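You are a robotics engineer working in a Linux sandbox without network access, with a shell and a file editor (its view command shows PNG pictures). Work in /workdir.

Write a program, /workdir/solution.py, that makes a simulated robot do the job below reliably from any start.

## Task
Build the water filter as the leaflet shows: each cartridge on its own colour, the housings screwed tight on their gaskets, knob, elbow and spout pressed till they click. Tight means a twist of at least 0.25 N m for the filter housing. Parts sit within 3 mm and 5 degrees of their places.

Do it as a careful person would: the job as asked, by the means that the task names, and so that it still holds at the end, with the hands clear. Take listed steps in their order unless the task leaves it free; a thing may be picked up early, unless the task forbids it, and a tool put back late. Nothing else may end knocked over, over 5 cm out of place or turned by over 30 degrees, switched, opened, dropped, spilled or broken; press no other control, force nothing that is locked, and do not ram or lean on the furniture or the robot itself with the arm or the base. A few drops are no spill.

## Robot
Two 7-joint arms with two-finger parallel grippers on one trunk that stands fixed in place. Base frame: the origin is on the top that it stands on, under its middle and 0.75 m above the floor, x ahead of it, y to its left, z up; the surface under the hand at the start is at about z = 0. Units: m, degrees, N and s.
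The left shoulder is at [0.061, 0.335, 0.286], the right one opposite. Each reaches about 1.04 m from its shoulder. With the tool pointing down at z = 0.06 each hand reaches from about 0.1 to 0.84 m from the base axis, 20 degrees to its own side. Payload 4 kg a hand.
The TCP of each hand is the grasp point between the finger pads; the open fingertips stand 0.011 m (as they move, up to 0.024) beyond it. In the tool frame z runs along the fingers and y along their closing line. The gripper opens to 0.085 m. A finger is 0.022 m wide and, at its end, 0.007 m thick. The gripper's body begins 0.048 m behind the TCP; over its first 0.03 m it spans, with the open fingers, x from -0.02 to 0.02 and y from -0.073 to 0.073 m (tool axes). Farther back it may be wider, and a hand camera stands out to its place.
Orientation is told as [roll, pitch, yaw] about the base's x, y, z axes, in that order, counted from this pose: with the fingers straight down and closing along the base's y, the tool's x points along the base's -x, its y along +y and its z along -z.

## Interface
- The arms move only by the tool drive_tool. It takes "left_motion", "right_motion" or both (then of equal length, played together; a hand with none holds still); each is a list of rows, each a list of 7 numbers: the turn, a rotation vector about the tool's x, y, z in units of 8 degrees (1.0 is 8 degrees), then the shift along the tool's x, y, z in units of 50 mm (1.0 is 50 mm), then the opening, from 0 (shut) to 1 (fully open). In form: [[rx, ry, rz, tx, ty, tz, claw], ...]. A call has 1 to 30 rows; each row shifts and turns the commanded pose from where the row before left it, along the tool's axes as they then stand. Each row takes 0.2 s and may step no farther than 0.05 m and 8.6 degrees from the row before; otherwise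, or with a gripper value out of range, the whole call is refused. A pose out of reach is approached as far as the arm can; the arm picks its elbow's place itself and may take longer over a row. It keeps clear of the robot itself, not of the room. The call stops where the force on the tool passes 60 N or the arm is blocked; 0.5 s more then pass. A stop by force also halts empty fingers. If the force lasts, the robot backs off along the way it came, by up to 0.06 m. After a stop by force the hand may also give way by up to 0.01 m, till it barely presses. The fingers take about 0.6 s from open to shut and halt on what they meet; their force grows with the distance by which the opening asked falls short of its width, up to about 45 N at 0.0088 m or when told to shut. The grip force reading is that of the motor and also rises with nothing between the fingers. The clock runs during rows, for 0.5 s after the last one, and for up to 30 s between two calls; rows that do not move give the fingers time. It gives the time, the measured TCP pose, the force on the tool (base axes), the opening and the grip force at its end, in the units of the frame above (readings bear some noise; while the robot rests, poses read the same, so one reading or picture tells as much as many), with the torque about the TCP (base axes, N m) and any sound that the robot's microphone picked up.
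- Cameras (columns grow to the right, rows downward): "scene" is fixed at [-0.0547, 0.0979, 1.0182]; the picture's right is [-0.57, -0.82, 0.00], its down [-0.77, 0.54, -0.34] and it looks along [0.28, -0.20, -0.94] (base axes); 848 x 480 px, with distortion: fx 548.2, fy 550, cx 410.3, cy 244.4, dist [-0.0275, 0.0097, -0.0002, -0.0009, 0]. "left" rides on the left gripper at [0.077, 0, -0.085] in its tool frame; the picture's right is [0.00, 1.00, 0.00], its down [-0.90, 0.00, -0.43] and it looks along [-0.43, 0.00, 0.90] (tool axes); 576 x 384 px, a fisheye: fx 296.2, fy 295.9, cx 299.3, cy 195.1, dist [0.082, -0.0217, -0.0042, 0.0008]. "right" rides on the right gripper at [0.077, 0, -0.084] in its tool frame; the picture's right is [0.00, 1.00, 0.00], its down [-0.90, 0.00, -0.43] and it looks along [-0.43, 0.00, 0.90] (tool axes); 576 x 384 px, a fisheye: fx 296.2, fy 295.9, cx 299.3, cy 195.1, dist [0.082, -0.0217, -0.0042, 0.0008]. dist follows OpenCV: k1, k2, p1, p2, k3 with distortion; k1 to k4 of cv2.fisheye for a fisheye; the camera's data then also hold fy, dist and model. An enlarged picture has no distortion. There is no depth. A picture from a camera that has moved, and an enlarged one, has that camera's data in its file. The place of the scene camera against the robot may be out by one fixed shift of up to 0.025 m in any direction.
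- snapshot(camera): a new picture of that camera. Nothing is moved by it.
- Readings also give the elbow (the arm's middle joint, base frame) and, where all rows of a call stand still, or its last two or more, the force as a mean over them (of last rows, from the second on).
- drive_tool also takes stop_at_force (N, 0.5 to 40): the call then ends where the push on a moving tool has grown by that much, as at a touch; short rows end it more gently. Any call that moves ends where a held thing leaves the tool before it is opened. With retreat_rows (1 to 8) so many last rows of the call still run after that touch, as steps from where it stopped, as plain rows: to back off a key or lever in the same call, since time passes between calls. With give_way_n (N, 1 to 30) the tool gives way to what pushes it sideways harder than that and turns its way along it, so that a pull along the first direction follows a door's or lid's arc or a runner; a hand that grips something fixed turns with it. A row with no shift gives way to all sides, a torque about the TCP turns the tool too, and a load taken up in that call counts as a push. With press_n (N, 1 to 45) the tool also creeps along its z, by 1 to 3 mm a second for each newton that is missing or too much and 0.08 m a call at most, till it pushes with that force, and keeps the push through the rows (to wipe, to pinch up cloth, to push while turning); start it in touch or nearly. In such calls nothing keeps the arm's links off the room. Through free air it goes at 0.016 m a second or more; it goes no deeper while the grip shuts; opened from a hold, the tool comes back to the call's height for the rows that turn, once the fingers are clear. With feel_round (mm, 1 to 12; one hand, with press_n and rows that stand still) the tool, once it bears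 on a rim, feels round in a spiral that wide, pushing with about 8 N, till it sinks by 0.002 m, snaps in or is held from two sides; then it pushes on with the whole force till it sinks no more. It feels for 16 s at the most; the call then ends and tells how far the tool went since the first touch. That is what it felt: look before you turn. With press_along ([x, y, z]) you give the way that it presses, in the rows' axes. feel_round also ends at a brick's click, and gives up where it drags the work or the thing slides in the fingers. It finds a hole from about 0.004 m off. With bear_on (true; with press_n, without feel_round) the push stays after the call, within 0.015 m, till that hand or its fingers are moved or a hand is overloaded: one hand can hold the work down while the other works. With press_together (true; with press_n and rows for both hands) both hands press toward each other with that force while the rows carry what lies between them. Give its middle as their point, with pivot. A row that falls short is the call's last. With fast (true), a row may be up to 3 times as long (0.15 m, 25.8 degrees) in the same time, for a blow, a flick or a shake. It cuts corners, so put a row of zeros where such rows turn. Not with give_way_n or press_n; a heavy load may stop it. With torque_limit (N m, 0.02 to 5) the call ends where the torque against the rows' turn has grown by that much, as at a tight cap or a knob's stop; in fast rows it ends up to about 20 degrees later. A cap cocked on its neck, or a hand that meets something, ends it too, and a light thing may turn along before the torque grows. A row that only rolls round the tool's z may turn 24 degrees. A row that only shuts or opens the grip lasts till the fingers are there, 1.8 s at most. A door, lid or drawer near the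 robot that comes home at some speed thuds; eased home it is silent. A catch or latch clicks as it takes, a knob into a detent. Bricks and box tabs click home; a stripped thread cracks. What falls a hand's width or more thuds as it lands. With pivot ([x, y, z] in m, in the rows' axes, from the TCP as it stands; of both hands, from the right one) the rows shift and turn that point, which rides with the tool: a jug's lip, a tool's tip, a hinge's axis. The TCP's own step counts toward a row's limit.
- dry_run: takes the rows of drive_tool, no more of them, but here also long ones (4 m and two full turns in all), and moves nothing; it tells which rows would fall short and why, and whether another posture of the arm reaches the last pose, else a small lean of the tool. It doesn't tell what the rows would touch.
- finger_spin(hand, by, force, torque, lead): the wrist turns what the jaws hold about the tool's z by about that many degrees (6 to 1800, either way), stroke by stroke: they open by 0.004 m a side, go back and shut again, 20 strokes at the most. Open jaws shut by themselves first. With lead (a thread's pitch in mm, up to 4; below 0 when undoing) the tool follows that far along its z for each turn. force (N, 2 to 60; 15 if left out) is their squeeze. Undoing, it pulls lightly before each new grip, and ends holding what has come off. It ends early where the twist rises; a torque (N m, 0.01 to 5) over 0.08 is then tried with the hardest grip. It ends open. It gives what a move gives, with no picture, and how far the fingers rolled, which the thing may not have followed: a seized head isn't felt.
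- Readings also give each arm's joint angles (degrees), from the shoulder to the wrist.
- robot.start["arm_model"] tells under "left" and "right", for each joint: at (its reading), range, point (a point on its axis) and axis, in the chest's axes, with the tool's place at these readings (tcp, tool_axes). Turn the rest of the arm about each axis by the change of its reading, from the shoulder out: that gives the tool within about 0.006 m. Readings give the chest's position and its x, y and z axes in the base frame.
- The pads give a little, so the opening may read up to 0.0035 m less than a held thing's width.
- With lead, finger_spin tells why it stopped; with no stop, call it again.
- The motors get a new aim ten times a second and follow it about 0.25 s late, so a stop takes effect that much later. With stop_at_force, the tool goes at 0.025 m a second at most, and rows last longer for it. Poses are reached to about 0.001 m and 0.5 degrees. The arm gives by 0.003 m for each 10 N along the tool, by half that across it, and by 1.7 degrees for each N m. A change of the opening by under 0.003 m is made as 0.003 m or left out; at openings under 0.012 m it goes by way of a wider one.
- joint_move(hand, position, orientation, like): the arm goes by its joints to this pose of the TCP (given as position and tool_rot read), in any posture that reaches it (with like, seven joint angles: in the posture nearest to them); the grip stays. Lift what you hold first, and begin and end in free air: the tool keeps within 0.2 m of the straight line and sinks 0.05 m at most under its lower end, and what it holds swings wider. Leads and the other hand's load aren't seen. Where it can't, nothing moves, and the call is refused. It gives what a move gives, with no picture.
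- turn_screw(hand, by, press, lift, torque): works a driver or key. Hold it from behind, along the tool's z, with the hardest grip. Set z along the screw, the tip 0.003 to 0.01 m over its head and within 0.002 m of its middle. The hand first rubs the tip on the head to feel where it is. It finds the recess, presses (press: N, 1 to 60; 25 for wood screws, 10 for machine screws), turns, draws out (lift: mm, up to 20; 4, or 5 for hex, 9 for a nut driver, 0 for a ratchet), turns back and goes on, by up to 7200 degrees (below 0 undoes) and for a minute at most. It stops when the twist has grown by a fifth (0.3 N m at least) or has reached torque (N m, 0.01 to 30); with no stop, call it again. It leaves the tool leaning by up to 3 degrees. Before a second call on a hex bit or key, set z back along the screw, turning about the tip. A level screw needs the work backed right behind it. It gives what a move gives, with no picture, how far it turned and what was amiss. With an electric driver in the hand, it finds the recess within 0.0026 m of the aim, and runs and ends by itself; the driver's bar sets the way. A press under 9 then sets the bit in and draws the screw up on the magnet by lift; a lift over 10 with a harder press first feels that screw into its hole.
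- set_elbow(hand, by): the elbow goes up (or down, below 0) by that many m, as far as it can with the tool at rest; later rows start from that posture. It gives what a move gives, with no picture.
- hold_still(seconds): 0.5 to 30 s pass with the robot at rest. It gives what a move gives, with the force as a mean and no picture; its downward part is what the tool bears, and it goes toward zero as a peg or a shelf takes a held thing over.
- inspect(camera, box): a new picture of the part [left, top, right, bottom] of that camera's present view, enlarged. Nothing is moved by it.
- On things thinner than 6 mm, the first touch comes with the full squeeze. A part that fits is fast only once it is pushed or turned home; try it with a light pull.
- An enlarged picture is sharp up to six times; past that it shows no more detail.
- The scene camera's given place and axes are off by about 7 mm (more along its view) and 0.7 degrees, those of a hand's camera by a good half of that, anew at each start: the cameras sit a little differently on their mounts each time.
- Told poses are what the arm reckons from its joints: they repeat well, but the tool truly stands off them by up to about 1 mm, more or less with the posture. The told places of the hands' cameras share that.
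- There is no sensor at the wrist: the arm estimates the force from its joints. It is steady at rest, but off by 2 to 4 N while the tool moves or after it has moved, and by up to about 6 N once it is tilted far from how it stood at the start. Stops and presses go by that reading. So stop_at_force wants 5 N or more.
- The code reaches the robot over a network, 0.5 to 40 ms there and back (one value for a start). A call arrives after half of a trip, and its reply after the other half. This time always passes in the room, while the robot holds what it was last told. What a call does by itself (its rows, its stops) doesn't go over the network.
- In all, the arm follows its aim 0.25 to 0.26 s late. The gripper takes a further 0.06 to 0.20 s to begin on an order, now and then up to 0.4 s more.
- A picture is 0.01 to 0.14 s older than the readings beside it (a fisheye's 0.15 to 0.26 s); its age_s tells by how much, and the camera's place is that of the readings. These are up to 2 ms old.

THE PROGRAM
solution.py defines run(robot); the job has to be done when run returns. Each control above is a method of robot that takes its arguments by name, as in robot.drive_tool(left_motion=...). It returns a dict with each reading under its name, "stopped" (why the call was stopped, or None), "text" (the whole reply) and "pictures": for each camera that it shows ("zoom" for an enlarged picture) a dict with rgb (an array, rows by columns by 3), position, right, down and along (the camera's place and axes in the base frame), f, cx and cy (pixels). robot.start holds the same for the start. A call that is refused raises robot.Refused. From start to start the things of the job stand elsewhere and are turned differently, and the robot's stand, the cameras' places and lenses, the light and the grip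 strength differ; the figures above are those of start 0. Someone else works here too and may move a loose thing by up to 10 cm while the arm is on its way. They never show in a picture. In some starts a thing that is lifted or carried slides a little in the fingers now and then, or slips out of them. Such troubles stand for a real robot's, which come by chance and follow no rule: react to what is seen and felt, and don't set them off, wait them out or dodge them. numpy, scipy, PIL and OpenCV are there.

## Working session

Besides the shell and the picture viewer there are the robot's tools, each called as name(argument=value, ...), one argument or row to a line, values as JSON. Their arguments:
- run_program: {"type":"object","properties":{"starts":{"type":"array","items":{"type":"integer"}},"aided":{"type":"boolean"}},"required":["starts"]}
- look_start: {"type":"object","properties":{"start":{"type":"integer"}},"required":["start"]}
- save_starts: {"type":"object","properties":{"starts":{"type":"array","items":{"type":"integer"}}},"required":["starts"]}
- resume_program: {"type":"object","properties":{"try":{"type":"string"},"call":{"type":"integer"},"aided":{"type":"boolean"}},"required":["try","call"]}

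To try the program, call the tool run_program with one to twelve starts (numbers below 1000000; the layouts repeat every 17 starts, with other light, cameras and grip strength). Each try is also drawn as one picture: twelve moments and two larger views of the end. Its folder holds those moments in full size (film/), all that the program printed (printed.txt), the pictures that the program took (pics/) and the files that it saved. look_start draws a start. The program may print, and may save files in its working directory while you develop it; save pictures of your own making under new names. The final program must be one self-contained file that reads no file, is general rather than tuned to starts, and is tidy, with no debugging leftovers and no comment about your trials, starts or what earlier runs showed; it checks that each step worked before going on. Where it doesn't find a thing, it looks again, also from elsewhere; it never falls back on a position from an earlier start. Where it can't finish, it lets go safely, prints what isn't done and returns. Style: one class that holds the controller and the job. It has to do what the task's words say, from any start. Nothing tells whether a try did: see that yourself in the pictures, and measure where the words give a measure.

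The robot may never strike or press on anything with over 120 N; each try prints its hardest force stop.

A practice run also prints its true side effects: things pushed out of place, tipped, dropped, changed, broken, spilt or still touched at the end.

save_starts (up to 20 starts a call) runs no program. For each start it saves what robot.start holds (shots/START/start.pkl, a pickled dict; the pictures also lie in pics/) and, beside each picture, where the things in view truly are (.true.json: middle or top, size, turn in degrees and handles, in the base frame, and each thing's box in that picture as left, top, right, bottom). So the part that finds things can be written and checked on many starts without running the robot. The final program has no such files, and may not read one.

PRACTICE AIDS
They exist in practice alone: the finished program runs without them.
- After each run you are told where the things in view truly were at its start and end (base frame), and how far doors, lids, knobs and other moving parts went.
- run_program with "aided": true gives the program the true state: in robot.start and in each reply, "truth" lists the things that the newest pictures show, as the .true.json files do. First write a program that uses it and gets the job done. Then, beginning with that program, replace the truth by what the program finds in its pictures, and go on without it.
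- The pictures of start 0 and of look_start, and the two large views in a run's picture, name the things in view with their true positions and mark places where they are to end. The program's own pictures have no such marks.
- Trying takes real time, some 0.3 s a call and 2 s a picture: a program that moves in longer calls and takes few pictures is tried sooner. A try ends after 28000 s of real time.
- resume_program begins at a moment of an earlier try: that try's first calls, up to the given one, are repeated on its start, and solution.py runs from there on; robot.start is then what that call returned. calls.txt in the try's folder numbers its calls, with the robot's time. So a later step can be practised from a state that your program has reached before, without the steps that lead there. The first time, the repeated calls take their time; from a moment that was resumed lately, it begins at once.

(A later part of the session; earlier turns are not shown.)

```bash
cd /workdir; sed -n 480,967p src/e_job.py
```

```text
        unknowns = adjust(sights + [(view, BASE.wires) for view in views], place, sigma, spans)
        self.mounts[hand] = moved(mount, unknowns[:6])
        self.move_base(moved(self.base.pose, unknowns[6:12]))
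        for view in views:
            view.camera = view.tool @ self.mounts[hand]
        if min((match([view], BASE.wires, self.base.pose, 0.002)[0] for view in views[1:]), default=0) < 0.3:
            raise RuntimeError(f"the {hand} camera's views of the base don't agree")
        self.neck_colours = [colour_at(views[-1], placed(self.base.pose @ neck, ring(0.031, 0.01))[:, :3])
                             for neck in NECKS]

    def follow(self, thing, view, reach=0.01, spin=10):
        """Measures a resting thing afresh, and tells whether it shows within reach of where it was."""
        kind, wires = thing.kind, outline(thing.kind, thing.pose)
        spin = 1 if kind.round and lean(thing.pose) < 30 else spin
        guesses = [(thing.pose, (0.001, 0.001, 0.0003, 0.1, 0.1, 0.5))] * (thing is self.base) + [
            (thing.pose, (reach, reach, *play(kind, thing.pose), spin))]
        wires = wires[in_picture(view, apply(thing.pose, wires[:, :3]))]
        score, pose = best_fit([self.veiled(view, thing)], wires, guesses)
        if score:
            thing.pose = pose
            self.move_base(self.base.pose)
        return score > 0

    def follow_load(self, view):
        """Measures how the held thing sits in the fingers; it may have slid or swung between them."""
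        thing, view = self.load, self.veiled(view, self.load)
        view.camera, points = self.mounts[thing.hand], np.vstack(thing.kind.pieces)
        pinch = points[norm(apply(thing.grip, points) - (fingertip(thing.width) - 0.008) * Z, axis=1).argmin()]
        sunk = shift(*np.outer(np.arange(-0.002, 0.021, 0.002), -view.tool[2, :3]).T) @ thing.grip
        if thing.kind is SPOUT and abs(thing.grip[1, 1]) > 0.5:  # with its gooseneck aside, it may also have rolled
            sunk = sunk[:, None] @ turn(Z, np.arange(-12, 13, 3))
        if thing.kind is GASKET:
            guesses = [(thing.grip, (0.001, 0.0005, 0.0002, 4, 1.5, 2)),
                       (thing.grip, (0.01, 0.0005, 0.0002, 18, 18, 2))]
        else:
            guesses = [(thing.grip, (0.0005, 0.0005, 0.0005, 0.5, 1, 0.5)), (sunk, (0.001, 0.0005, 0.002, 1, 18, 1)),
                       (sunk, (0.008, 0.0005, 0.004, 1, 18, 1))]
        score, grip = best_fit([view], outline(thing.kind), guesses, pinch)
        if score:
            thing.grip, thing.pose = grip, view.tool @ grip
        return score > 0

    def forget(self, thing):
        self.things = [other for other in self.things if other is not thing]
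        self.lost.append(thing)

    def examine(self, thing, hand, seat):
        """Looks at the base and at a part that was let go over a seat: in its socket, or else somewhere near."""
        kind = thing.kind
        view = self.look(hand, middle(kind, thing.pose), 0.07 + 0.3 * kind.top)
        self.follow(self.base, view, 0.018)
        homes = self.base.pose @ seat @ lifts(kind)
        if kind is GASKET:
            astray = homes[3:], (0.005, 0.005, 0.002, 26, 26, 4)
        else:
            poses = shift(z=-self.offset(thing, seat)[2, 3]) @ lifts(kind) @ thing.pose
            astray = poses[:, None] @ turn(Z, np.arange(-30, 31, 3) * (not kind.round)), (0.002, 0.002, 0.002, 3, 3, 4)
        guesses = (homes, (0.0005, 0.0005, 0.002, 2, 2, 4)), astray
        score, pose = best_fit([self.veiled(view, thing)], kind.wires, guesses)
        if not score:
            self.forget(thing)
            raise RuntimeError(f"the {kind.name} doesn't show on its seat")
        thing.pose = pose

    # ------------------------------------------------------------ handling

    def holds(self, hand, width):
        return -0.004 < self.state[hand + "_gripper_width"] - width < 0.003

    def straddle(self, thing, hand, grasp, width):
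        """Brings the open fingers down round a thing, looking at it before and after."""
        kind, near = thing.kind, grasp @ shift(z=-thing.kind.standoff)
        top = body(kind, thing.pose)[:, 2].max()
        lift = shift(z=max(top + 0.015 - apply(thing.pose @ near, hand_cloud(width))[:, 2].min(), 0))

        def check(*leeway):
            if not self.follow(thing, self.look(hand, middle(kind, thing.pose), kind.radius + 0.02), *leeway):
                self.forget(thing)
                raise RuntimeError(f"the {kind.name} isn't where it was")

        spin = 10
        if kind is SPOUT and lean(thing.pose) < 30:  # its heading shows best from high over its back
            view = self.overlook(hand, apply(thing.pose, -0.035 * Y), 0, 0.34, thing)
            spin = 0.1 if view and self.follow(thing, view) else spin
        self.travel(hand, lift @ thing.pose @ near)
        self.set_fingers(hand, width + kind.room)
        check(0.012, spin)
        self.settle(hand, lift @ thing.pose @ near)
        if kind.standoff:
            self.lower(hand, thing.pose @ near)
        try:
            self.lower(hand, thing.pose @ grasp)
            check(0.004, spin / 10)
            self.settle(hand, thing.pose @ grasp)
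        except RuntimeError:
            self.back_off(hand, kind)
            raise

    def back_off(self, hand, kind):
        if kind.standoff:
            self.drive(hand, self.tool(hand) @ shift(z=-kind.standoff), step=0.007)

    def pick(self, plan):
        thing, hand, kind = plan.thing, plan.hand, plan.thing.kind
        self.straddle(thing, hand, plan.grasp, plan.width)
        if kind is GASKET:  # the fingertips go down to what it lies on
            self.drive(hand, shift(z=-0.002) @ self.tool(hand), step=0.001, stop_at_force=6)
        self.set_fingers(hand, kind.squeeze)
        if not self.holds(hand, plan.width):
            self.failed_poses.append(self.tool(hand))
            self.set_fingers(hand, plan.width + kind.room)
            self.back_off(hand, kind)
            self.forget(thing)
            raise RuntimeError("the fingers missed it")
        grip = inv(self.tool(hand)) @ thing.pose
        off = apply(grip, plan.grasp[:3, 3])
        thing.grip = shift(y=-off[1], z=-off[2] - 0.0006 if kind is GASKET else 0) @ grip
        thing.hand, thing.width, thing.origin, self.load = hand, plan.width, thing.pose, thing
        thing.goes = 0 if plan.stop is None else MAX_GOES
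        if kind.stem and lean(thing.pose) < 9 and thing.pose[2, 3] < 0.01:
            self.draw_out()
        else:
            self.lift(0.03)

    def drag(self, thing):
        """Draws a thing that can't be grasped toward the open, with the shut fingertips resting on its top."""
        points, relief = body(thing.kind, thing.pose), self.relief(thing)
        top = points[points[:, 2] > points[:, 2].max() - 0.003].mean(0)
        tips, ways = shift(*top) @ FINGERTIPS, shift(*0.035 * turn(Z, ROUND[::3])[:, :3, 0].T)
        swept = np.linspace(points[None], apply(ways, points), 4)
        costs = np.array([min(self.grasp_costs(thing, way @ thing.pose).min(), DETOUR) for way in ways])
        for heights, weight in zip(relief, (300, 20, 10, 5, 5)):
            costs += weight * (heights[cells(swept)] > swept[..., 2] + 0.002).mean((0, 2))
        for arm in self.arms.values():  # it is cramped near a shoulder
            costs += 200 * np.maximum(0.33 - norm((apply(ways, top) - arm.shoulder)[:, :2], axis=1), 0)
        hand, way, *style = self.cheapest([[self.strain(hand, np.array([tips, way @ tips]), 0, relief).sum(0) + cost
                                            for way, cost in zip(ways, costs)] for hand in HANDS])
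        tip = tips[tuple(style)]
        self.travel(hand, shift(z=0.03) @ tip)
        self.set_fingers(hand, 0)
        self.settle(hand, shift(z=0.008) @ tip)
        self.touch_down(hand, shift(z=-0.004) @ tip)
        self.rise(hand, max(self.state[hand + "_contact_force"][2] - 5, 0) / 3000)
        self.drive(hand, ways[way] @ self.tool(hand), step=0.004, stop_at_force=10)
        self.rise(hand, 0.03)
        thing.pose = ways[way] @ thing.pose
        self.forget(thing)

    def lift(self, height):
        if self.drive(self.load.hand, shift(z=height) @ self.tool(self.load.hand), step=0.005, stop_at_force=20):
            self.release()
            raise RuntimeError("it doesn't come up")

    def draw_out(self):
        """Stands the held part up in its holder and lifts it out. If the stem jams, the holder comes along."""
        thing, hand = self.load, self.load.hand
        waist = shift(*apply(thing.pose, 0.008 * Z)) @ turn(Z, heading(thing.pose[:, 0]))
        thing.origin = waist @ shift(z=-0.008)
        if not self.holder_at(thing.origin):
            self.things.append(new_thing(HOLDERS[thing.kind.name], thing.origin))
        for tilt in (0, 1.5, -1.5, 0.5):
            tool = waist @ turn(X, tilt) @ shift(z=-0.008) @ inv(thing.grip)
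            self.lower(hand, tool)
            self.lift(0.045)
            if self.follow(self.holder_at(thing.origin), self.look(hand, waist[:3, 3], 0.04), 0.006):
                return

    def release(self):
        thing, self.load = self.load, None
        self.set_fingers(thing.hand, thing.width + thing.kind.room)
        self.back_off(thing.hand, thing.kind)

    def best_spin(self, goal):
        """How the held thing, if it is round, is best turned about its axis to be put at a pose."""
        thing = self.load
        spins = turn(Z, np.arange(0, 360, 5) if thing.kind.round else np.zeros(1))
        cost = self.strain(thing.hand, goal @ spins @ inv(thing.grip), thing.width, self.relief(thing, goal))
        if not np.isfinite(cost.min()):
            raise RuntimeError(f"the {thing.kind.name} can't be put there as it is held")
        return spins[cost.argmin()]

    def set_down(self, pose):
        """Puts the held thing down on the table or a tray, or back into its holder.

        If it touches too soon it is lifted again; in the end it is let go all the same, and looked for afresh.
        """
        thing, hand, holder = self.load, self.load.hand, self.holder_at(pose)
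        self.travel(hand, shift(z=0.04) @ pose @ inv(thing.grip))
        view = self.look(hand, middle(thing.kind, thing.pose) - 0.015 * Z, thing.kind.radius + 0.035)
        shows = self.follow_load(view)
        if holder and self.follow(holder, view):
            pose = frame(holder.pose[:3, 3], pose[:3, :3])
        if shows:
            self.settle(hand, shift(z=0.025) @ pose @ inv(thing.grip))
        self.drive(hand, shift(z=-0.002) @ pose @ inv(thing.grip), step=0.001, stop_at_force=6)
        if holder and thing.pose[2, 3] > pose[2, 3] + 0.008:
            self.feel(hand)
        down = thing.pose[2, 3] < pose[2, 3] + 0.008
        if not down and thing.goes <= MAX_GOES:
            self.rise(hand, 0.02)
            raise RuntimeError(f"the {thing.kind.name} can't be put down there")
        self.release()
        if not down:
            self.forget(thing)
        elif holder:
            thing.pose = pose @ thing.kind.rests[0]

    def feel(self, hand):
        """Feels round for the hole whose rim the held part stands on, and tells whether it sank."""
        down = -self.tool(hand)[2, :3]
        return "sank" in (self.rows(hand, np.zeros((2, 6)), press_n=10, feel_round=4, press_along=down.tolist()) or "")

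    def offset(self, thing, seat):
        """A thing's pose as seen from a seat."""
        return inv(self.base.pose @ seat) @ thing.pose

    def insert(self, seat):
        """Lines the held part up over its seat, lets it in and, if it snaps, presses it home."""
        thing, hand, kind = self.load, self.load.hand, self.load.kind
        spin = self.best_spin(self.base.pose @ seat @ shift(z=kind.mouth if kind is GASKET else kind.home))

        def tool_at(height):
            return self.base.pose @ seat @ shift(z=height) @ spin @ inv(thing.grip)

        self.travel(hand, tool_at(kind.hover))
        for height, radius in ((kind.hover, 0.11), (kind.mouth + 0.007, 0.07)):
            if height < kind.hover:
                self.lower(hand, tool_at(height))
            centre = apply(self.base.pose @ seat, (DECK + middle(kind, thing.pose)[2]) / 2 * Z)
            view = self.look(hand, centre, radius + 0.3 * kind.top)
            if not self.follow_load(view):
                raise RuntimeError(f"the {kind.name} doesn't show in the hand")
            due = not thing.goes and in_picture(view, apply(self.base.pose @ seat, DECK * Z))
            if not self.follow(self.base, view) and due:
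                raise RuntimeError("the base doesn't show where it was")
            self.settle(hand, tool_at(height))
        if kind is GASKET:
            self.hook(hand, self.base.pose @ seat @ shift(z=RIM), tool_at(RIM))
        else:
            self.let_in(seat, tool_at)
        self.release()
        self.rise(hand, 0.03 + kind.standoff)
        self.examine(thing, hand, seat)

    def let_in(self, seat, tool_at):
        """Lowers the held part into its socket, feeling for that if it stops on the rim."""
        thing, hand, kind = self.load, self.load.hand, self.load.kind
        bottom = THREAD_START if kind is HOUSING else kind.home

        def outside():
            return self.offset(thing, seat)[2, 3] > (kind.mouth + bottom) / 2

        self.touch_down(hand, tool_at(bottom - 0.001))
        sank = outside() and self.feel(hand)
        if kind.snaps and (sank or not outside()):
            thing.fast = self.press(hand, tool_at(bottom - 0.004)[2, 3]) == "clicked"
        if outside() and not thing.fast and not (kind is HOUSING and sank):
            self.rise(hand, 0.025)
            raise RuntimeError(f"the {kind.name} doesn't go in")

    def hook(self, hand, rim, level):
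        """Dips the gasket's far side behind a neck's rim and draws it up to the neck, so that it can drop over it.

        At the tool pose level the gasket would lie right on the rim.
        """
        near = rim @ turn(Z, heading((inv(rim) @ level)[:3, 3])) @ shift(x=0.024)
        for along, height in ((-0.0012, 0.0035), (-0.0012, 0.002), (0.001, 0.0018)):
            self.drive(hand, near @ shift(x=along, z=height) @ turn(Y, -4.5) @ inv(near) @ level, step=0.002)

    def press(self, hand, floor):
        """Pushes straight down, harder and harder, takes the push off again, and tells what ended it."""
        def outcome():
            if "snap" in self.sounds or "click" in self.sounds:
                return "clicked"
            return "firm" if push() > 48 else "low" if self.tool(hand)[2, 3] < floor else None

        def push():
            return self.state[hand + "_contact_force"][2]

        for _ in range(25):
            if outcome() or self.drive(hand, shift(z=-0.0018) @ self.tool(hand), step=0.001):
                break
        ending = outcome()
        for _ in range(4):
            if push() > 7:
                self.rise(hand, push() / 3500)
        return ending

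    def push_home(self, thing, seat):
        """Presses on a part's peak with the shut fingertips. If it was home already, it stays down without a click."""
        kind = thing.kind
        tips, relief = shift(y=kind.peak, z=kind.top) @ FINGERTIPS, self.relief(thing, thing.pose)
        hand, style, spin = self.cheapest([self.strain(hand, thing.pose @ tips, 0, relief) for hand in HANDS])
        tip = tips[style, spin]
        self.travel(hand, shift(z=0.02) @ thing.pose @ tip)
        self.set_fingers(hand, 0)
        self.examine(thing, hand, seat)
        self.settle(hand, shift(z=0.008) @ thing.pose @ tip)
        self.touch_down(hand, shift(z=-0.003) @ thing.pose @ tip)
        ending = self.press(hand, self.tool(hand)[2, 3] - 0.01)
        thing.fast = ending == "clicked"
        self.rise(hand, 0.03)
        self.set_fingers(hand, 0.05)
        self.examine(thing, hand, seat)
        thing.fast |= ending == "firm" and self.in_place(thing, seat)

    def strip_down(self, thing, seat):
        """Pushes a gasket that is stuck on a neck down to the deck, with a fingertip on either side of the neck."""
        opening = 0.051
        tips = turn(Z, ROUND) @ DOWN @ shift(z=-fingertip(opening))

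        def tools_at(height):
            return shift(*0.004 * thing.pose[:2, 2]) @ self.base.pose @ seat @ shift(z=height) @ tips

        relief = self.relief(thing, self.base.pose @ seat)
        hand, spin = self.cheapest([self.strain(hand, tools_at(DECK + 0.013), opening, relief) + (hand != thing.hand)
                                    + 15 * abs(tools_at(0)[:, :3, 0] @ thing.pose[:3, 2]) for hand in HANDS])
        self.travel(hand, tools_at(RIM + 0.02)[spin])
        self.set_fingers(hand, opening)
        self.examine(thing, hand, seat)
        self.settle(hand, tools_at(RIM + 0.007)[spin])
        self.touch_down(hand, tools_at(DECK + 0.003)[spin])
        self.press(hand, tools_at(DECK + 0.004)[spin][2, 3])
        self.rise(hand, 0.04)
        self.examine(thing, hand, seat)

    def screw(self, thing, seat, sense):
        """Turns a housing from above, stroke by stroke: down till it is tight, or (sense -1) a full turn back."""
        thing.pose = frame(thing.pose[:3, 3], self.base.pose[:3, :3])
        relief, width = self.relief(thing, thing.pose), HOUSING.widths[0]
        grips = grasps(width, [0.074], [0], ROUND)[0].poses
        sweeps = thing.pose @ grips[:, None] @ turn(Z, sense * np.linspace(0, STROKE, 7))
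        costs = [self.strain(hand, sweeps, width, relief) + (arm_inverse(self.arms[hand], sweeps)[0][..., 6] / 50) ** 2
                 + (hand != thing.hand) / 2 for hand in HANDS]  # far from its middle, the wrist rolls less truly
        hand, first = self.cheapest(np.max(costs, axis=2))
        self.straddle(thing, hand, grips[first], width)
        start, thing.fast = self.tool(hand), False
        for _ in range(16 if sense > 0 else 3):
            self.call("finger_spin", hand=hand, by=sense * STROKE, force=30, lead=sense * 1000 * PITCH,
                      torque=TIGHT if sense > 0 else 2 * TIGHT)
            if self.state["stopped"]:
                thing.fast = sense > 0 and "torque asked for" in self.state["stopped"]
                break
            height = max(self.tool(hand)[2, 3] - start[2, 3], HOUSING.home - THREAD_START - 0.001)
            self.drive(hand, shift(z=height) @ start)
        self.rows(hand, np.zeros((3, 6)))
        self.rise(hand, 0.03)
        self.examine(thing, hand, seat)

    # ------------------------------------------------------------ the job

    def entered(self, thing, seat):
        """Whether a part is in its socket, if perhaps not all the way."""
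        pose, kind = self.offset(thing, seat), thing.kind
        return thing.fast or (norm(pose[:2, 3]) < 0.005 and pose[2, 3] < kind.mouth - 0.001
                              and lean(pose) < (30 if kind is GASKET else 12))

    def in_place(self, thing, seat):
        pose = self.offset(thing, seat)
        return (norm(pose[:2, 3]) < (0.005 if thing.fast else 0.003) and abs(pose[2, 3] - thing.kind.home) < 0.003
                and lean(pose) < 4.5)

    def askew(self, thing, seat):
        return 0 if thing.kind.round else abs(heading(self.offset(thing, seat)[:, 0]))

    def seated(self, thing, seat):
        if thing.kind.snaps:
            return thing.fast
        return self.in_place(thing, seat) and (thing.fast or thing.kind is not HOUSING)

    def stays(self, thing, seat):
        """Whether a part is to be brought home from where it is: while there is hope, or as it can't be taken off."""
        hopeful = thing.kind is not CARTRIDGE and thing.goes < MAX_GOES and self.askew(thing, seat) < 3
        caught = thing.kind is HOUSING or thing.kind is GASKET and self.offset(thing, seat)[2, 3] < RIM - 0.007
        return self.seated(thing, seat) or (hopeful or caught) and self.entered(thing, seat)

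    def candidates(self, kind, seat):
        """The loose parts that may go on a seat: for a cartridge, the one whose colour matches the neck's."""
        loose = self.loose(kind)
        if kind is not CARTRIDGE:
            near = [thing for thing in loose if norm(self.offset(thing, seat)[:2, 3]) < 0.04]
            return near or [thing for thing in loose if not any(self.entered(thing, neck) for neck in NECKS)] or loose
        first = [neck is seat for neck in NECKS].index(True)
        return min(permutations(loose), key=lambda order: sum(
            norm(thing.colour - colour) for thing, colour in zip(order, self.neck_colours[first:])))[:1]

    def attempt(self, kind, seat, troubled):
        """One go at fitting a part, from whatever state the goes before left. Tells whether it is done."""
        if self.load and self.load.goes >= MAX_GOES:
            self.set_down(self.load.origin)
        if troubled and not self.find_base():
            raise RuntimeError("the base isn't found")
        if not self.load:
            self.survey()
        thing = self.load or next((thing for thing in self.candidates(kind, seat) if self.stays(thing, seat)), None)
        if not thing:
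            goal = self.base.pose @ seat @ shift(z=kind.mouth if kind is GASKET else kind.home)
            plan = self.choose(self.candidates(kind, seat), goal)
            thing = plan.thing
            if np.isinf(plan.cost) or plan.cost > DETOUR + 30 and lean(thing.pose) > 45:
                self.drag(thing)
                return False
            self.pick(plan)
            if plan.stop is not None:
                self.set_down(plan.stop @ self.best_spin(plan.stop))
                return False
        if self.load:
            self.insert(seat)
        if self.entered(thing, seat) and not self.seated(thing, seat):
            self.bring_home(thing, seat)
        if not self.seated(thing, seat):
            raise RuntimeError(f"the {kind.name} doesn't sit right")
        self.attach(thing, seat)
        return True

    def bring_home(self, thing, seat):
        thing.goes += 1
        if thing.kind is HOUSING:
            if thing.fast and self.offset(thing, seat)[2, 3] > HOUSING.home + 0.003:  # it binds before it is down
                self.screw(thing, seat, -1)
            self.screw(thing, seat, 1)
        elif thing.kind is GASKET:
            self.strip_down(thing, seat)
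        elif thing.kind.snaps:
            self.push_home(thing, seat)

    def attach(self, thing, seat):
        """Counts a fitted part to the base, whose own edges it now covers."""
        kind, wires, askew = thing.kind, self.base.kind.wires, self.askew(thing, seat)
        if askew > 5:
            print(f"The {kind.name} is fast, but seems to point {askew:.0f} degrees aside.")
        thing.seat = seat @ shift(z=kind.home)
        self.move_base(self.base.pose)
        if kind is not GASKET:
            covered = norm(wires[:, :2] - seat[:2, 3], axis=1) < (0.026 if kind is HOUSING else 0.02)
            self.base.kind = Record(**{**vars(BASE), "wires": wires[~covered], "contrasts": [], "sure": 0.3})

    def install(self, kind, seat):
        troubled = False
        for _ in range(16):
            try:
                if self.attempt(kind, seat, troubled):
                    return
            except self.troubles as trouble:
                print(f"{kind.name}: {trouble}")
                troubled = True
                if self.load:
                    self.load.goes += 1
        raise RuntimeError(f"the {kind.name} couldn't be fitted")

    def prepare(self, hand):
        for _ in range(3):
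            try:
                self.park(HANDS[hand == "left"])
                return self.calibrate(hand)
            except self.troubles as trouble:
                print(f"{hand} camera: {trouble}")
        raise RuntimeError(f"the {hand} camera couldn't be set up")

    def withdraw(self):
        """Puts back what is still held, or else puts it down where it is, and takes both hands clear."""
        with suppress(*self.troubles):
            if self.load:
                self.set_down(self.load.origin)
        with suppress(*self.troubles):
            if self.load:
                down = shift(z=-body(self.load.kind, self.load.pose)[:, 2].min())
                self.drive(self.load.hand, down @ self.tool(self.load.hand), step=0.005, stop_at_force=8)
                self.release()
        for hand in HANDS:
            with suppress(*self.troubles):
                self.park(hand)

    def build(self):
        try:
            for hand in HANDS:
                self.prepare(hand)
            self.steps = leaflet_steps(self.base.pose)
            while self.steps:
                self.install(*self.steps[0])
                self.steps.pop(0)
        except RuntimeError as trouble:
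            print(f"Stopped, as {trouble}. Not done:", ", ".join(kind.name for kind, _ in self.steps))
        self.withdraw()


def run(robot):
    FilterBuilder(robot).build()
```

```bash
cd /workdir; cat src/c_parts.py src/d_space.py
```

```text
# ---------------------------------------------------------------- the parts and the gripper
# A part's frame has its origin under its foot and z along its axis. Nose and nozzle point along y.

NECKS = [shift(x, -0.028) for x in (-0.088, 0.0, 0.088)]
INLET, STEM, OUTLET = shift(-0.110, 0.042), shift(0.044, 0.042), shift(0.110, 0.042)
TRAY_FLOOR, TRAY_RIM, DECK, RIM = 0.004, 0.012, 0.030, 0.046
THREAD_START, PITCH = 0.042, 0.003
STROKE, TIGHT = 120, 0.45  # degrees and N m, for screwing
FULL_OPENING, FINGER_ROOM = 0.085, 0.014
CAMERA = (0.077, 0, -0.085)  # in the tool frame


def lattice(low, high, step=0.003):
    axes = [np.linspace(a, b, 1 + int(np.ceil(abs(b - a) / step))) for a, b in zip(low, high)]
    return np.stack(np.meshgrid(*axes), -1).reshape(-1, 3)


def rod(radius, low, high, step=0.003):
    points = lattice((-radius, -radius, low), (radius, radius, high), step)
    points[:, :2] *= radius / np.maximum(norm(points[:, :2], axis=1, keepdims=True), radius)
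    return points


def gripper_pieces(opening):
    """The hand as convex clouds of points, in the tool frame: four for each finger, then its body."""
    inner, tip = opening / 2, fingertip(opening)
    swing = np.degrees(np.arctan2(inner - 0.0049, tip + 0.0325))
    knuckle = apply(shift(y=0.0306, z=-0.083) @ turn(X, 41.2 - swing), (0, 0.0315, -0.0041))
    link = np.linspace(knuckle, (0, inner + 0.0257, tip - 0.051), 6)[:, None]
    finger = [lattice((-0.011, inner, tip - 0.005), (0.011, inner + 0.007, tip), 0.008),
              lattice((-0.011, inner, tip - 0.038), (0.011, inner + 0.013, tip - 0.005), 0.012),
              lattice((-0.018, inner + 0.006, tip - 0.055), (0.018, inner + 0.026, tip - 0.042), 0.014),
              (link + lattice((-0.014, -0.007, 0), (0.014, 0.007, 0.005), 0.014)).reshape(-1, 3)]
    body = [lattice((-0.021, -0.045, -0.095), (0.021, 0.045, -0.049), 0.012),
            lattice((0.035, -0.018, -0.125), (0.103, 0.018, -0.08), 0.015),
            lattice((0.04, -0.05, -0.19), (0.095, 0.05, -0.135), 0.03),
            rod(0.04, -0.15, -0.08, 0.018), rod(0.05, -0.33, -0.15, 0.03)]
    return finger + [piece * [1, -1, 1] for piece in finger] + body


def grasps(width, lows, pitches, spins, offset=0.0, dip=None):
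    """Styles of grasp, each a row of tool poses in a part's frame. The pads end at the height low.

    A round part may be put down in another spin than it was taken in; for others each spin is a style of its own.
    A dip makes them grasps for a fallen part: the pads then reach only so far past its axis.
    """
    styles = []
    for low, pitch, row in product(lows, pitches, [spins] if spins is ROUND else spins[:, None]):
        sin, cos = abs(np.sin(np.radians(pitch))), np.cos(np.radians(pitch))
        back = np.sign(pitch) * (0.008 * sin + 0.011 * abs(cos) - dip) if dip else 0
        poses = (shift(y=offset, z=low + 0.008 * cos + 0.011 * sin) @ turn(Z, row) @ shift(x=back) @ turn(Y, pitch)
                 @ DOWN @ shift(z=0.008 - fingertip(width)))
        styles.append(Record(width=width, poses=poses, drawback=0.5 if dip else 0))
    return styles


def finger_wires():
    """The edges of the fully open finger pads that a hand's own camera sees."""
    lines = [((0.011, 0.049, -0.025), (0.011, 0.049, 0.006)), ((0.011, 0.0439, -0.025), (0.011, 0.0439, 0.006)),
             ((-0.011, 0.0425, -0.02), (-0.011, 0.0425, 0.006)), ((-0.006, 0.0425, 0.0111), (0.006, 0.0425, 0.0111)),
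             ((0.011, 0.0444, -0.0264), (0.011, 0.0485, -0.0264)), ((0.0098, 0.044, 0.00926), (0.0098, 0.048, 0.00926))]
    pad = np.vstack([edge(a, b, X, X, 12) for a, b in lines])
    return [placed(np.diag([1, -1, 1, 1]), pad), pad]


def base_wires():
    necks = [placed(neck, ring(0.045, 0.0186, out=-1), ring(0.0462, 0.0233, count=12), ring(0.0488, 0.0051, count=8))
             for neck in NECKS]
    slab = [rectangle(0.136, 0.061, z, up, 20, 0.004) for z, up in ((0.026, 1), (0.007, -1))]
    return np.vstack([*necks, *slab, placed(INLET, ring(0.046, 0.0119, count=16)),
                      placed(STEM, ring(0.043, 0.0103, count=8)),
                      placed(OUTLET, ring(0.0485, 0.013, count=8), ring(0.0467, 0.0073, count=8))])


def elbow_wires():
    corner = edge((0.0066, 0.0066, 0.0202), (0.0066, 0.0066, 0.0364), X, Y, 6, 0.002)
    nose = placed(shift(z=0.0291) @ turn(X, -90), tube((0, 0, 0.010), (0, 0, 0.021), 0.0073, 6),
                  ring(0.0214, 0.0073, count=16), ring(0.0253, 0.0052, count=12))
    return np.vstack([nose, *(placed(turn(Z, 90 * k), corner) for k in range(4)),
                      rectangle(0.0066, 0.0066, 0.0364, 1, 6, 0.002), rectangle(0.0066, 0.0066, 0.0202, -1, 6, 0.002)])


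def gooseneck_wires():
    bends = apply(shift(y=0.025, z=0.1105) @ turn(X, np.arange(0, -181, -30)), (0, -0.025, 0))
    return np.vstack([tube(a, b, 0.004, 3) for a, b in zip(bends, [*bends[1:], (0, 0.05, 0.099)])])


def spout_wires():
    return np.vstack([ring(0.0195, 0.0092, up=-1, count=16), tube((0, 0, 0.021), (0, 0, 0.047), 0.0091, 7),
                      ring(0.0496, 0.0091, up=0, count=20), ring(0.052, 0.008, out=0, count=16),
                      tube((0, 0, 0.054), (0, 0, 0.1105), 0.004, 12), gooseneck_wires()])


def housing_wires():
    return np.vstack([ring(0, 0.029, up=-1), ring(0, 0.0245, -1, 0), ring(0.016, 0.029, up=0, count=12),
                      ring(0.016, 0.0264, up=0, count=12), tube((0, 0, 0.018), (0, 0, 0.072), 0.028, 10),
                      ring(0.0927, 0.0282, up=0), ring(0.097, 0.0282), ring(0.1, 0.0252, out=0)])


def end_grasps(length, dip):
    """Styles of grasp with a finger on either end of a fallen part; the fingertips reach past its axis by dip."""
    poses = [shift(z=length / 2) @ turn(Z, spin) @ turn(X, side) @ shift(z=dip - fingertip(length))
             for spin, side in product(ROUND, (90, -90))]
    return [Record(width=length, poses=pose[None], drawback=2) for pose in poses]


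def lying(height, *turns):
    return [shift(z=height) @ turn(axis, angle) for axis, angle in turns]


def part(name, wires, pieces, rests, styles=(), crown=None, **traits):
    """A kind of part. Its crown, if it has one, had better not hide its foot from the camera of the hand that holds it.

    The first usual of its rests are how it is laid out; if it is propped, the first one needs a holder or rack.
    It is searched for on a grid of this step, is taken for found above the score sure, and upright it may stray
    by play in height and tilt. Marks are the edges that tell its ends apart, if its outline doesn't.
    The open fingers leave room and come and go lengthwise by standoff; the shut ones are asked to squeeze.
    Hover, mouth and home are heights of its foot over its seat: where it is lined up, where it enters and where
    it ends. One that snaps is highest at y = peak.
    """
    points = np.vstack(pieces)
    in_hand = [apply(inv(style.poses[0]), points) for style in styles]
    styles = [style for style, held in zip(styles, in_hand) if held[abs(held[:, 0]) < 0.024, 2].min() > -0.045]
    poses, widths, drawbacks = (np.array([getattr(style, key) for style in styles], float)
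                                for key in ("poses", "width", "drawback"))
    if crown is not None:
        drawbacks += [9 * (norm(np.cross(crown, eye / norm(eye)), axis=1).min() < 0.003)
                      for eye in apply(poses[:, 0], CAMERA)]
    defaults = dict(count=1, round=True, stem=[], contrasts=[], marks=None, usual=1, propped=False, step=0.004,
                    play=(0.002, 0.5, 0.5), room=FINGER_ROOM, standoff=0, squeeze=0, hover=0.08, mouth=RIM, home=DECK,
                    snaps=False, peak=0)
    return Record(name=name, wires=wires, pieces=pieces, rests=rests, grasps=poses, widths=widths, drawbacks=drawbacks,
                  top=points[:, 2].max(), radius=norm(points - (points.min(0) + points.max(0)) / 2, axis=1).max(),
                  **{**defaults, **traits})


ROUND, ACROSS, ALONG = np.arange(0, 360, 10), np.array([90, 270]), np.array([0, 180])
SLANTS = np.array([pitch for pitch in range(-144, 145, 6) if abs(pitch) > 20])
UPRIGHT = shift()
LIGHT, DARK, RED, BLUE = (0.3, 0.4, 0.3), (-0.3, -0.4, -0.3), (1, -1, 0), (-1, 0, 1)
FINGERS = finger_wires()
FINGERTIPS = turn(Z, ROUND) @ turn(Y, np.array([[0], [-12], [12]])) @ DOWN @ shift(z=-fingertip(0))  # shut, on a point
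BASE = part(
    "base", base_wires(), rests=[UPRIGHT], round=False, step=0.008, sure=0.4, play=(0.001, 0.15, 0.15),
    contrasts=[contrast(DARK, 0.4, *((placed(neck, ring(0.04, 0.009, count=2)), placed(neck, ring(DECK, 0.04, count=2)))
                                     for neck in NECKS)),
               contrast(BLUE, 0.3, [placed(INLET, ring(RIM, r, count=4)) for r in (0.0095, 0.022)])],
    pieces=[lattice((-0.14, -0.065, 0), (0.14, 0.065, DECK)), apply(STEM, rod(0.0105, DECK, 0.056)),
            *(apply(neck, rod(0.024, DECK, 0.05)) for neck in NECKS),
            *(apply(neck @ turn(Z, way), lattice((0.01, -0.006, 0.042), (0.0225, 0.006, RIM), 0.02))
              for neck in NECKS for way in range(0, 360, 30)),
            *(apply(port, rod(0.0135, DECK, 0.05)) for port in (INLET, OUTLET))])
ELBOW = part(
    "elbow", elbow_wires(), stem=[tube((0, 0, 0.003), (0, 0, 0.011), 0.0057, 5), ring(0.0024, 0.0057, -1, count=20)],
    rests=[UPRIGHT, *lying(0.009, (Y, 90), (Y, -90), (X, 90)), *lying(0.038, (Y, 180))], round=False, sure=0.33,
    contrasts=[contrast(BLUE, 0.3, [tube((0, -0.005, 0.029), (0, 0.019, 0.029), r, 2) for r in (0.003, 0.018)])],
    pieces=[rod(0.006, 0, 0.018), lattice((-0.009, -0.009, 0.018), (0.009, 0.026, 0.038))],
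    styles=[*grasps(0.018, [0.021], np.arange(-54, 55, 3), ACROSS),
            *grasps(0.0346, [0.021], np.arange(-54, 55, 3), ALONG, offset=0.0083),
            *grasps(0.018, [0.019], SLANTS, ACROSS, dip=0.007),
            *grasps(0.0346, [0.018], SLANTS, ALONG, offset=0.0083, dip=0.008), *end_grasps(0.038, 0.007)],
    crown=rod(0.009, 0.038, 0.038), propped=True, play=(0.0002, 0.5, 0.5), hover=0.075, snaps=True)
KNOB = part(
    "knob", np.vstack([ring(0.0205, 0.0119, rounding=0.001), ring(0, 0.013, up=-1),
                       tube((0, 0, 0.002), (0, 0, 0.018), 0.013, 5)]),
    rests=[UPRIGHT, *lying(0.013, (Y, 90))], sure=0.4,
    contrasts=[contrast((-1.2, 0, 0.2), 0.3, [ring(0.011, r, 0, 0, 6) for r in (0.007, 0.024)])],
    marks=np.vstack([ring(0, 0.0044, -1, 0), ring(0.0172, 0.0128, up=0)]),
    pieces=[rod(0.013, 0, 0.022)],
    styles=[*grasps(0.026, [0.008], np.arange(-54, 55, 6), ROUND), *grasps(0.026, [0.001], SLANTS, ROUND, dip=0.007)],
    hover=0.085, mouth=0.056, home=0.042, snaps=True)
GASKET = part(
    "gasket", np.vstack([ring(0.0015 + up * 0.0013, 0.0264 + out * 0.0019, up, out, 36, 0.0002)
                         for up in (1, -1) for out in (1, -1)]),
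    count=3, rests=[shift(z=0.008), UPRIGHT], propped=True, sure=0.3, play=(0.002, 5, 5),
    contrasts=[contrast(RED, 0.25, [ring(0.002, r, 0, 0, 8) for r in (0.0264, 0.035)])],
    pieces=[rod(0.0285, 0, 0.003)], room=0.0065, squeeze=0.0035,
    styles=[Record(width=0.0065, poses=turn(Z, ROUND) @ shift(y=0.0252, z=0.0246) @ DOWN, drawback=0)])
CARTRIDGE = part(
    "cartridge", np.vstack([ring(0.085, 0.0181), ring(0.085, 0.0066, out=0, count=12), ring(0.077, 0.0181, up=0),
                            ring(0, 0.0181, up=-1), ring(0.0075, 0.0181, up=0, count=12),
                            tube((0, 0, 0.008), (0, 0, 0.077), 0.0178)]),
    count=3, rests=[UPRIGHT, *lying(0.0175, (Y, 90))], sure=0.45,
    pieces=[rod(0.0175, 0, 0.05), rod(0.0175, 0.05, 0.085)],
    styles=[*grasps(0.035, [0.052], np.arange(-56, 57, 8), ROUND), *grasps(0.035, [0.048], SLANTS, ROUND, dip=0.005)],
    mouth=0.049)
HOUSING = part(
    "housing", housing_wires(), count=3, rests=[UPRIGHT, *lying(0.028, (Y, 90))], usual=2, step=0.005, sure=0.3,
    contrasts=[contrast(LIGHT, 0.2, [ring(0.1, r, out=0, count=8) for r in (0.019, 0.036)], leans=(0, 45)),
               contrast(LIGHT, 0.2, [ring(z, 0.028, 0, count=9) for z in (0.009, 0.03)], leans=(45, 180)),
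               contrast(BLUE, 0.1, [tube((0, 0, 0.015), (0, 0, 0.07), r, 3) for r in (0.017, 0.038)], leans=(45, 180))],
    pieces=[rod(0.029, 0, 0.06), rod(0.0285, 0.06, 0.1)],
    styles=[*grasps(0.0553, [0.07, 0.052, 0.03], np.arange(-136, 137, 8), ROUND)], hover=0.135, home=0.033)
SPOUT = part(
    "spout", spout_wires(), stem=[tube((0, 0, 0.002), (0, 0, 0.012), 0.0065, 4), ring(0.0008, 0.0065, -1, count=20)],
    rests=[turn(X, -3), *(shift(z=0.011) @ turn(Y, 92.4 * side) @ turn(Z, -3.3 * side) for side in (1, -1))],
    round=False, step=0.005, sure=0.28, contrasts=[edged(gooseneck_wires()[::2])],
    pieces=[rod(0.0095, 0, 0.05), rod(0.0045, 0.05, 0.11), lattice((-0.0045, -0.0045, 0.1), (0.0045, 0.0545, 0.14))],
    styles=[*grasps(0.009, [0.072], np.arange(-48, 49, 3), ACROSS, offset=0.004),
            *grasps(0.009, [0.056, 0.07], SLANTS[abs(SLANTS) > 35], ALONG, dip=0.0055)],
    crown=lattice((0, 0.01, 0.095), (0, 0.055, 0.14)), propped=True, play=(0.0005, 0.3, 0.3), standoff=0.035,
    mouth=0.049, snaps=True, peak=0.025)
PARTS = (HOUSING, GASKET, CARTRIDGE, KNOB, ELBOW, SPOUT)
HOLDERS = {name: part("holder", np.vstack([ring(height, radius), ring(height, bore, out=0), ring(0, radius, up=-1)]),
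                      pieces=[rod(radius, 0, height)], rests=[UPRIGHT], play=(0.0005, 0.3, 0.3))
           for name, height, radius, bore in (("elbow", 0.0138, 0.0096, 0.0062), ("spout", 0.0168, 0.011, 0.0072))}
TRAY = part(
    "tray", rectangle(0.0985, 0.1285, TRAY_RIM - 0.0015, 1, 16, 0.0015), count=2, rests=[shift(z=-TRAY_FLOOR)],
    round=False, step=0.008, sure=0.35, play=(0.0005, 0.1, 0.1),
    pieces=[apply(turn(Z, 90 * k), lattice((a - 0.003, -b, TRAY_RIM - 0.003), (a, b, TRAY_RIM)))
            for k, (a, b) in enumerate(2 * [(0.1, 0.13), (0.13, 0.1)])])
COLUMN = Record(name="column", pieces=[rod(0.052, z, z + 0.04, 0.004) for z in np.arange(0, 0.35, 0.04)])


def body(kind, pose):
    return apply(pose, np.vstack(kind.pieces))


def middle(kind, pose):
    corners = np.vstack([(piece.min(0), piece.max(0)) for piece in kind.pieces])
    return apply(pose, (corners.min(0) + corners.max(0)) / 2)


def lifts(kind):
    """A part's poses in its socket, from all the way in to just outside."""
    return shift(z=np.arange(kind.home, kind.mouth + 0.004, 0.002))


def clashes(kind, pose, things):
    """Whether the part would reach well into one of the things."""
    core = apply(pose, np.vstack([(piece[::7] + piece.mean(0)) / 2 for piece in kind.pieces]))
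    for thing in things:
        apart = norm(middle(thing.kind, thing.pose) - middle(kind, pose))
        if apart < 0.25 and cKDTree(core).query(body(thing.kind, thing.pose))[0].min() < 0.003:
            if thing.kind.name not in ("holder", "tray") and not (kind is GASKET and thing.kind.name == "base"):
                return True
        if apart < 0.015 and thing.kind is kind:
            return True
    return False


def right_way_up(views, kind, pose):
    """The pose, or the same with the part's ends swapped if its marks show better so."""
    if kind.marks is None:
        return pose
    swapped = refine(views, kind.wires, pose @ shift(z=kind.top) @ DOWN, FINE / 3, 0.0015)
    return max(pose, swapped, key=lambda way: match(views, kind.marks, way, 0.0007)[0] + 0.05 * (way is pose))


def rest_poses(kind, rest, places, step):
    """The part in this way of resting, with its middle over each place and turned all ways."""
    centred = shift(*-middle(kind, rest)[:2]) @ rest
    size = norm(apply(centred, kind.wires[:, :3])[:, :2], axis=1).max()
    count = 1 if kind.round and lean(rest) % 180 == 0 else 8 + int(4.5 * size / step)
    turned = turn(Z, np.arange(count) * 360 / count) @ centred
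    return (np.float32(shift(*places.T))[:, None] @ np.float32(turned)).reshape(-1, 4, 4)


def new_thing(kind, pose):
    """A thing on the table. Its grip is its pose in the hand that holds it, its seat its pose on the base."""
    return Record(kind=kind, pose=pose, origin=pose, hand=None, width=None, grip=None, seat=None, colour=None,
                  fast=False, goes=0)


# ---------------------------------------------------------------- the work space

CELL, GRID_CORNER, GRID_SIZE = 0.002, np.array([-0.5, -1.1]), (700, 900)
GRID = np.indices(GRID_SIZE) * CELL + GRID_CORNER[:, None, None]
MARGINS, PENALTIES = (0, 0.003, 0.006, 0.012, 0.03), (np.inf, 25, 3, 1, 0.2)
# A route's margin, whether it is lenient, and the extra height that is worth going to do without it.
ROUTES = ((0.03, False, 0), (0.012, False, 0.09), (0.006, False, 0.5), (0.012, True, 1), (0.006, True, 1.5),
          (0.003, True, 2))
TALL, UPPER_ARM_ROOM, LEAFLET_SLOPE, MAST = 0.22, 0.065, 1.4, (-0.05, 0, 0)
RESTS = {"left": shift(0.46, 0.42, 0.42) @ turn(Z, 190) @ DOWN, "right": shift(0.0, -0.63, 0.38) @ turn(Z, 80) @ DOWN}
STATIONS = np.array([(0.30, -0.40, 0), (0.24, -0.58, 0), (0.28, 0.17, 0), (0.08, -0.58, 0), (0.34, -0.14, 0),
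                     (0.45, -0.5, 0), (0.2, 0.0, 0), (0.36, 0.4, 0), (0.45, 0.1, 0), (0.28, -0.74, 0)])


def cells(points):
    index = np.clip((points[..., :2] - GRID_CORNER) / CELL + 0.5, 0, np.subtract(GRID_SIZE, 1)).astype(int)
    return index[..., 0], index[..., 1]


def surroundings(front, middle_y):
    """A height map of what is kept off: the camera pole, the wall, and the leaflet that leans back from x = front."""
    x, y = GRID
    heights = np.where((x > front) & (abs(y - middle_y) < 0.3), LEAFLET_SLOPE * (x - front), -1)
    heights[(x > 0.67) | (np.hypot(x, y) < 0.075)] = 1
    return heights.astype(np.float32)


def hand_cloud(width):
    """Points all over a hand, with its fingers both on a thing of this width and off it."""
    return np.vstack(gripper_pieces(min(width + FINGER_ROOM, FULL_OPENING)) + gripper_pieces(width)[:8])


def nearer_hand(place):
    return "left" if place[1] > -0.25 else "right"
```

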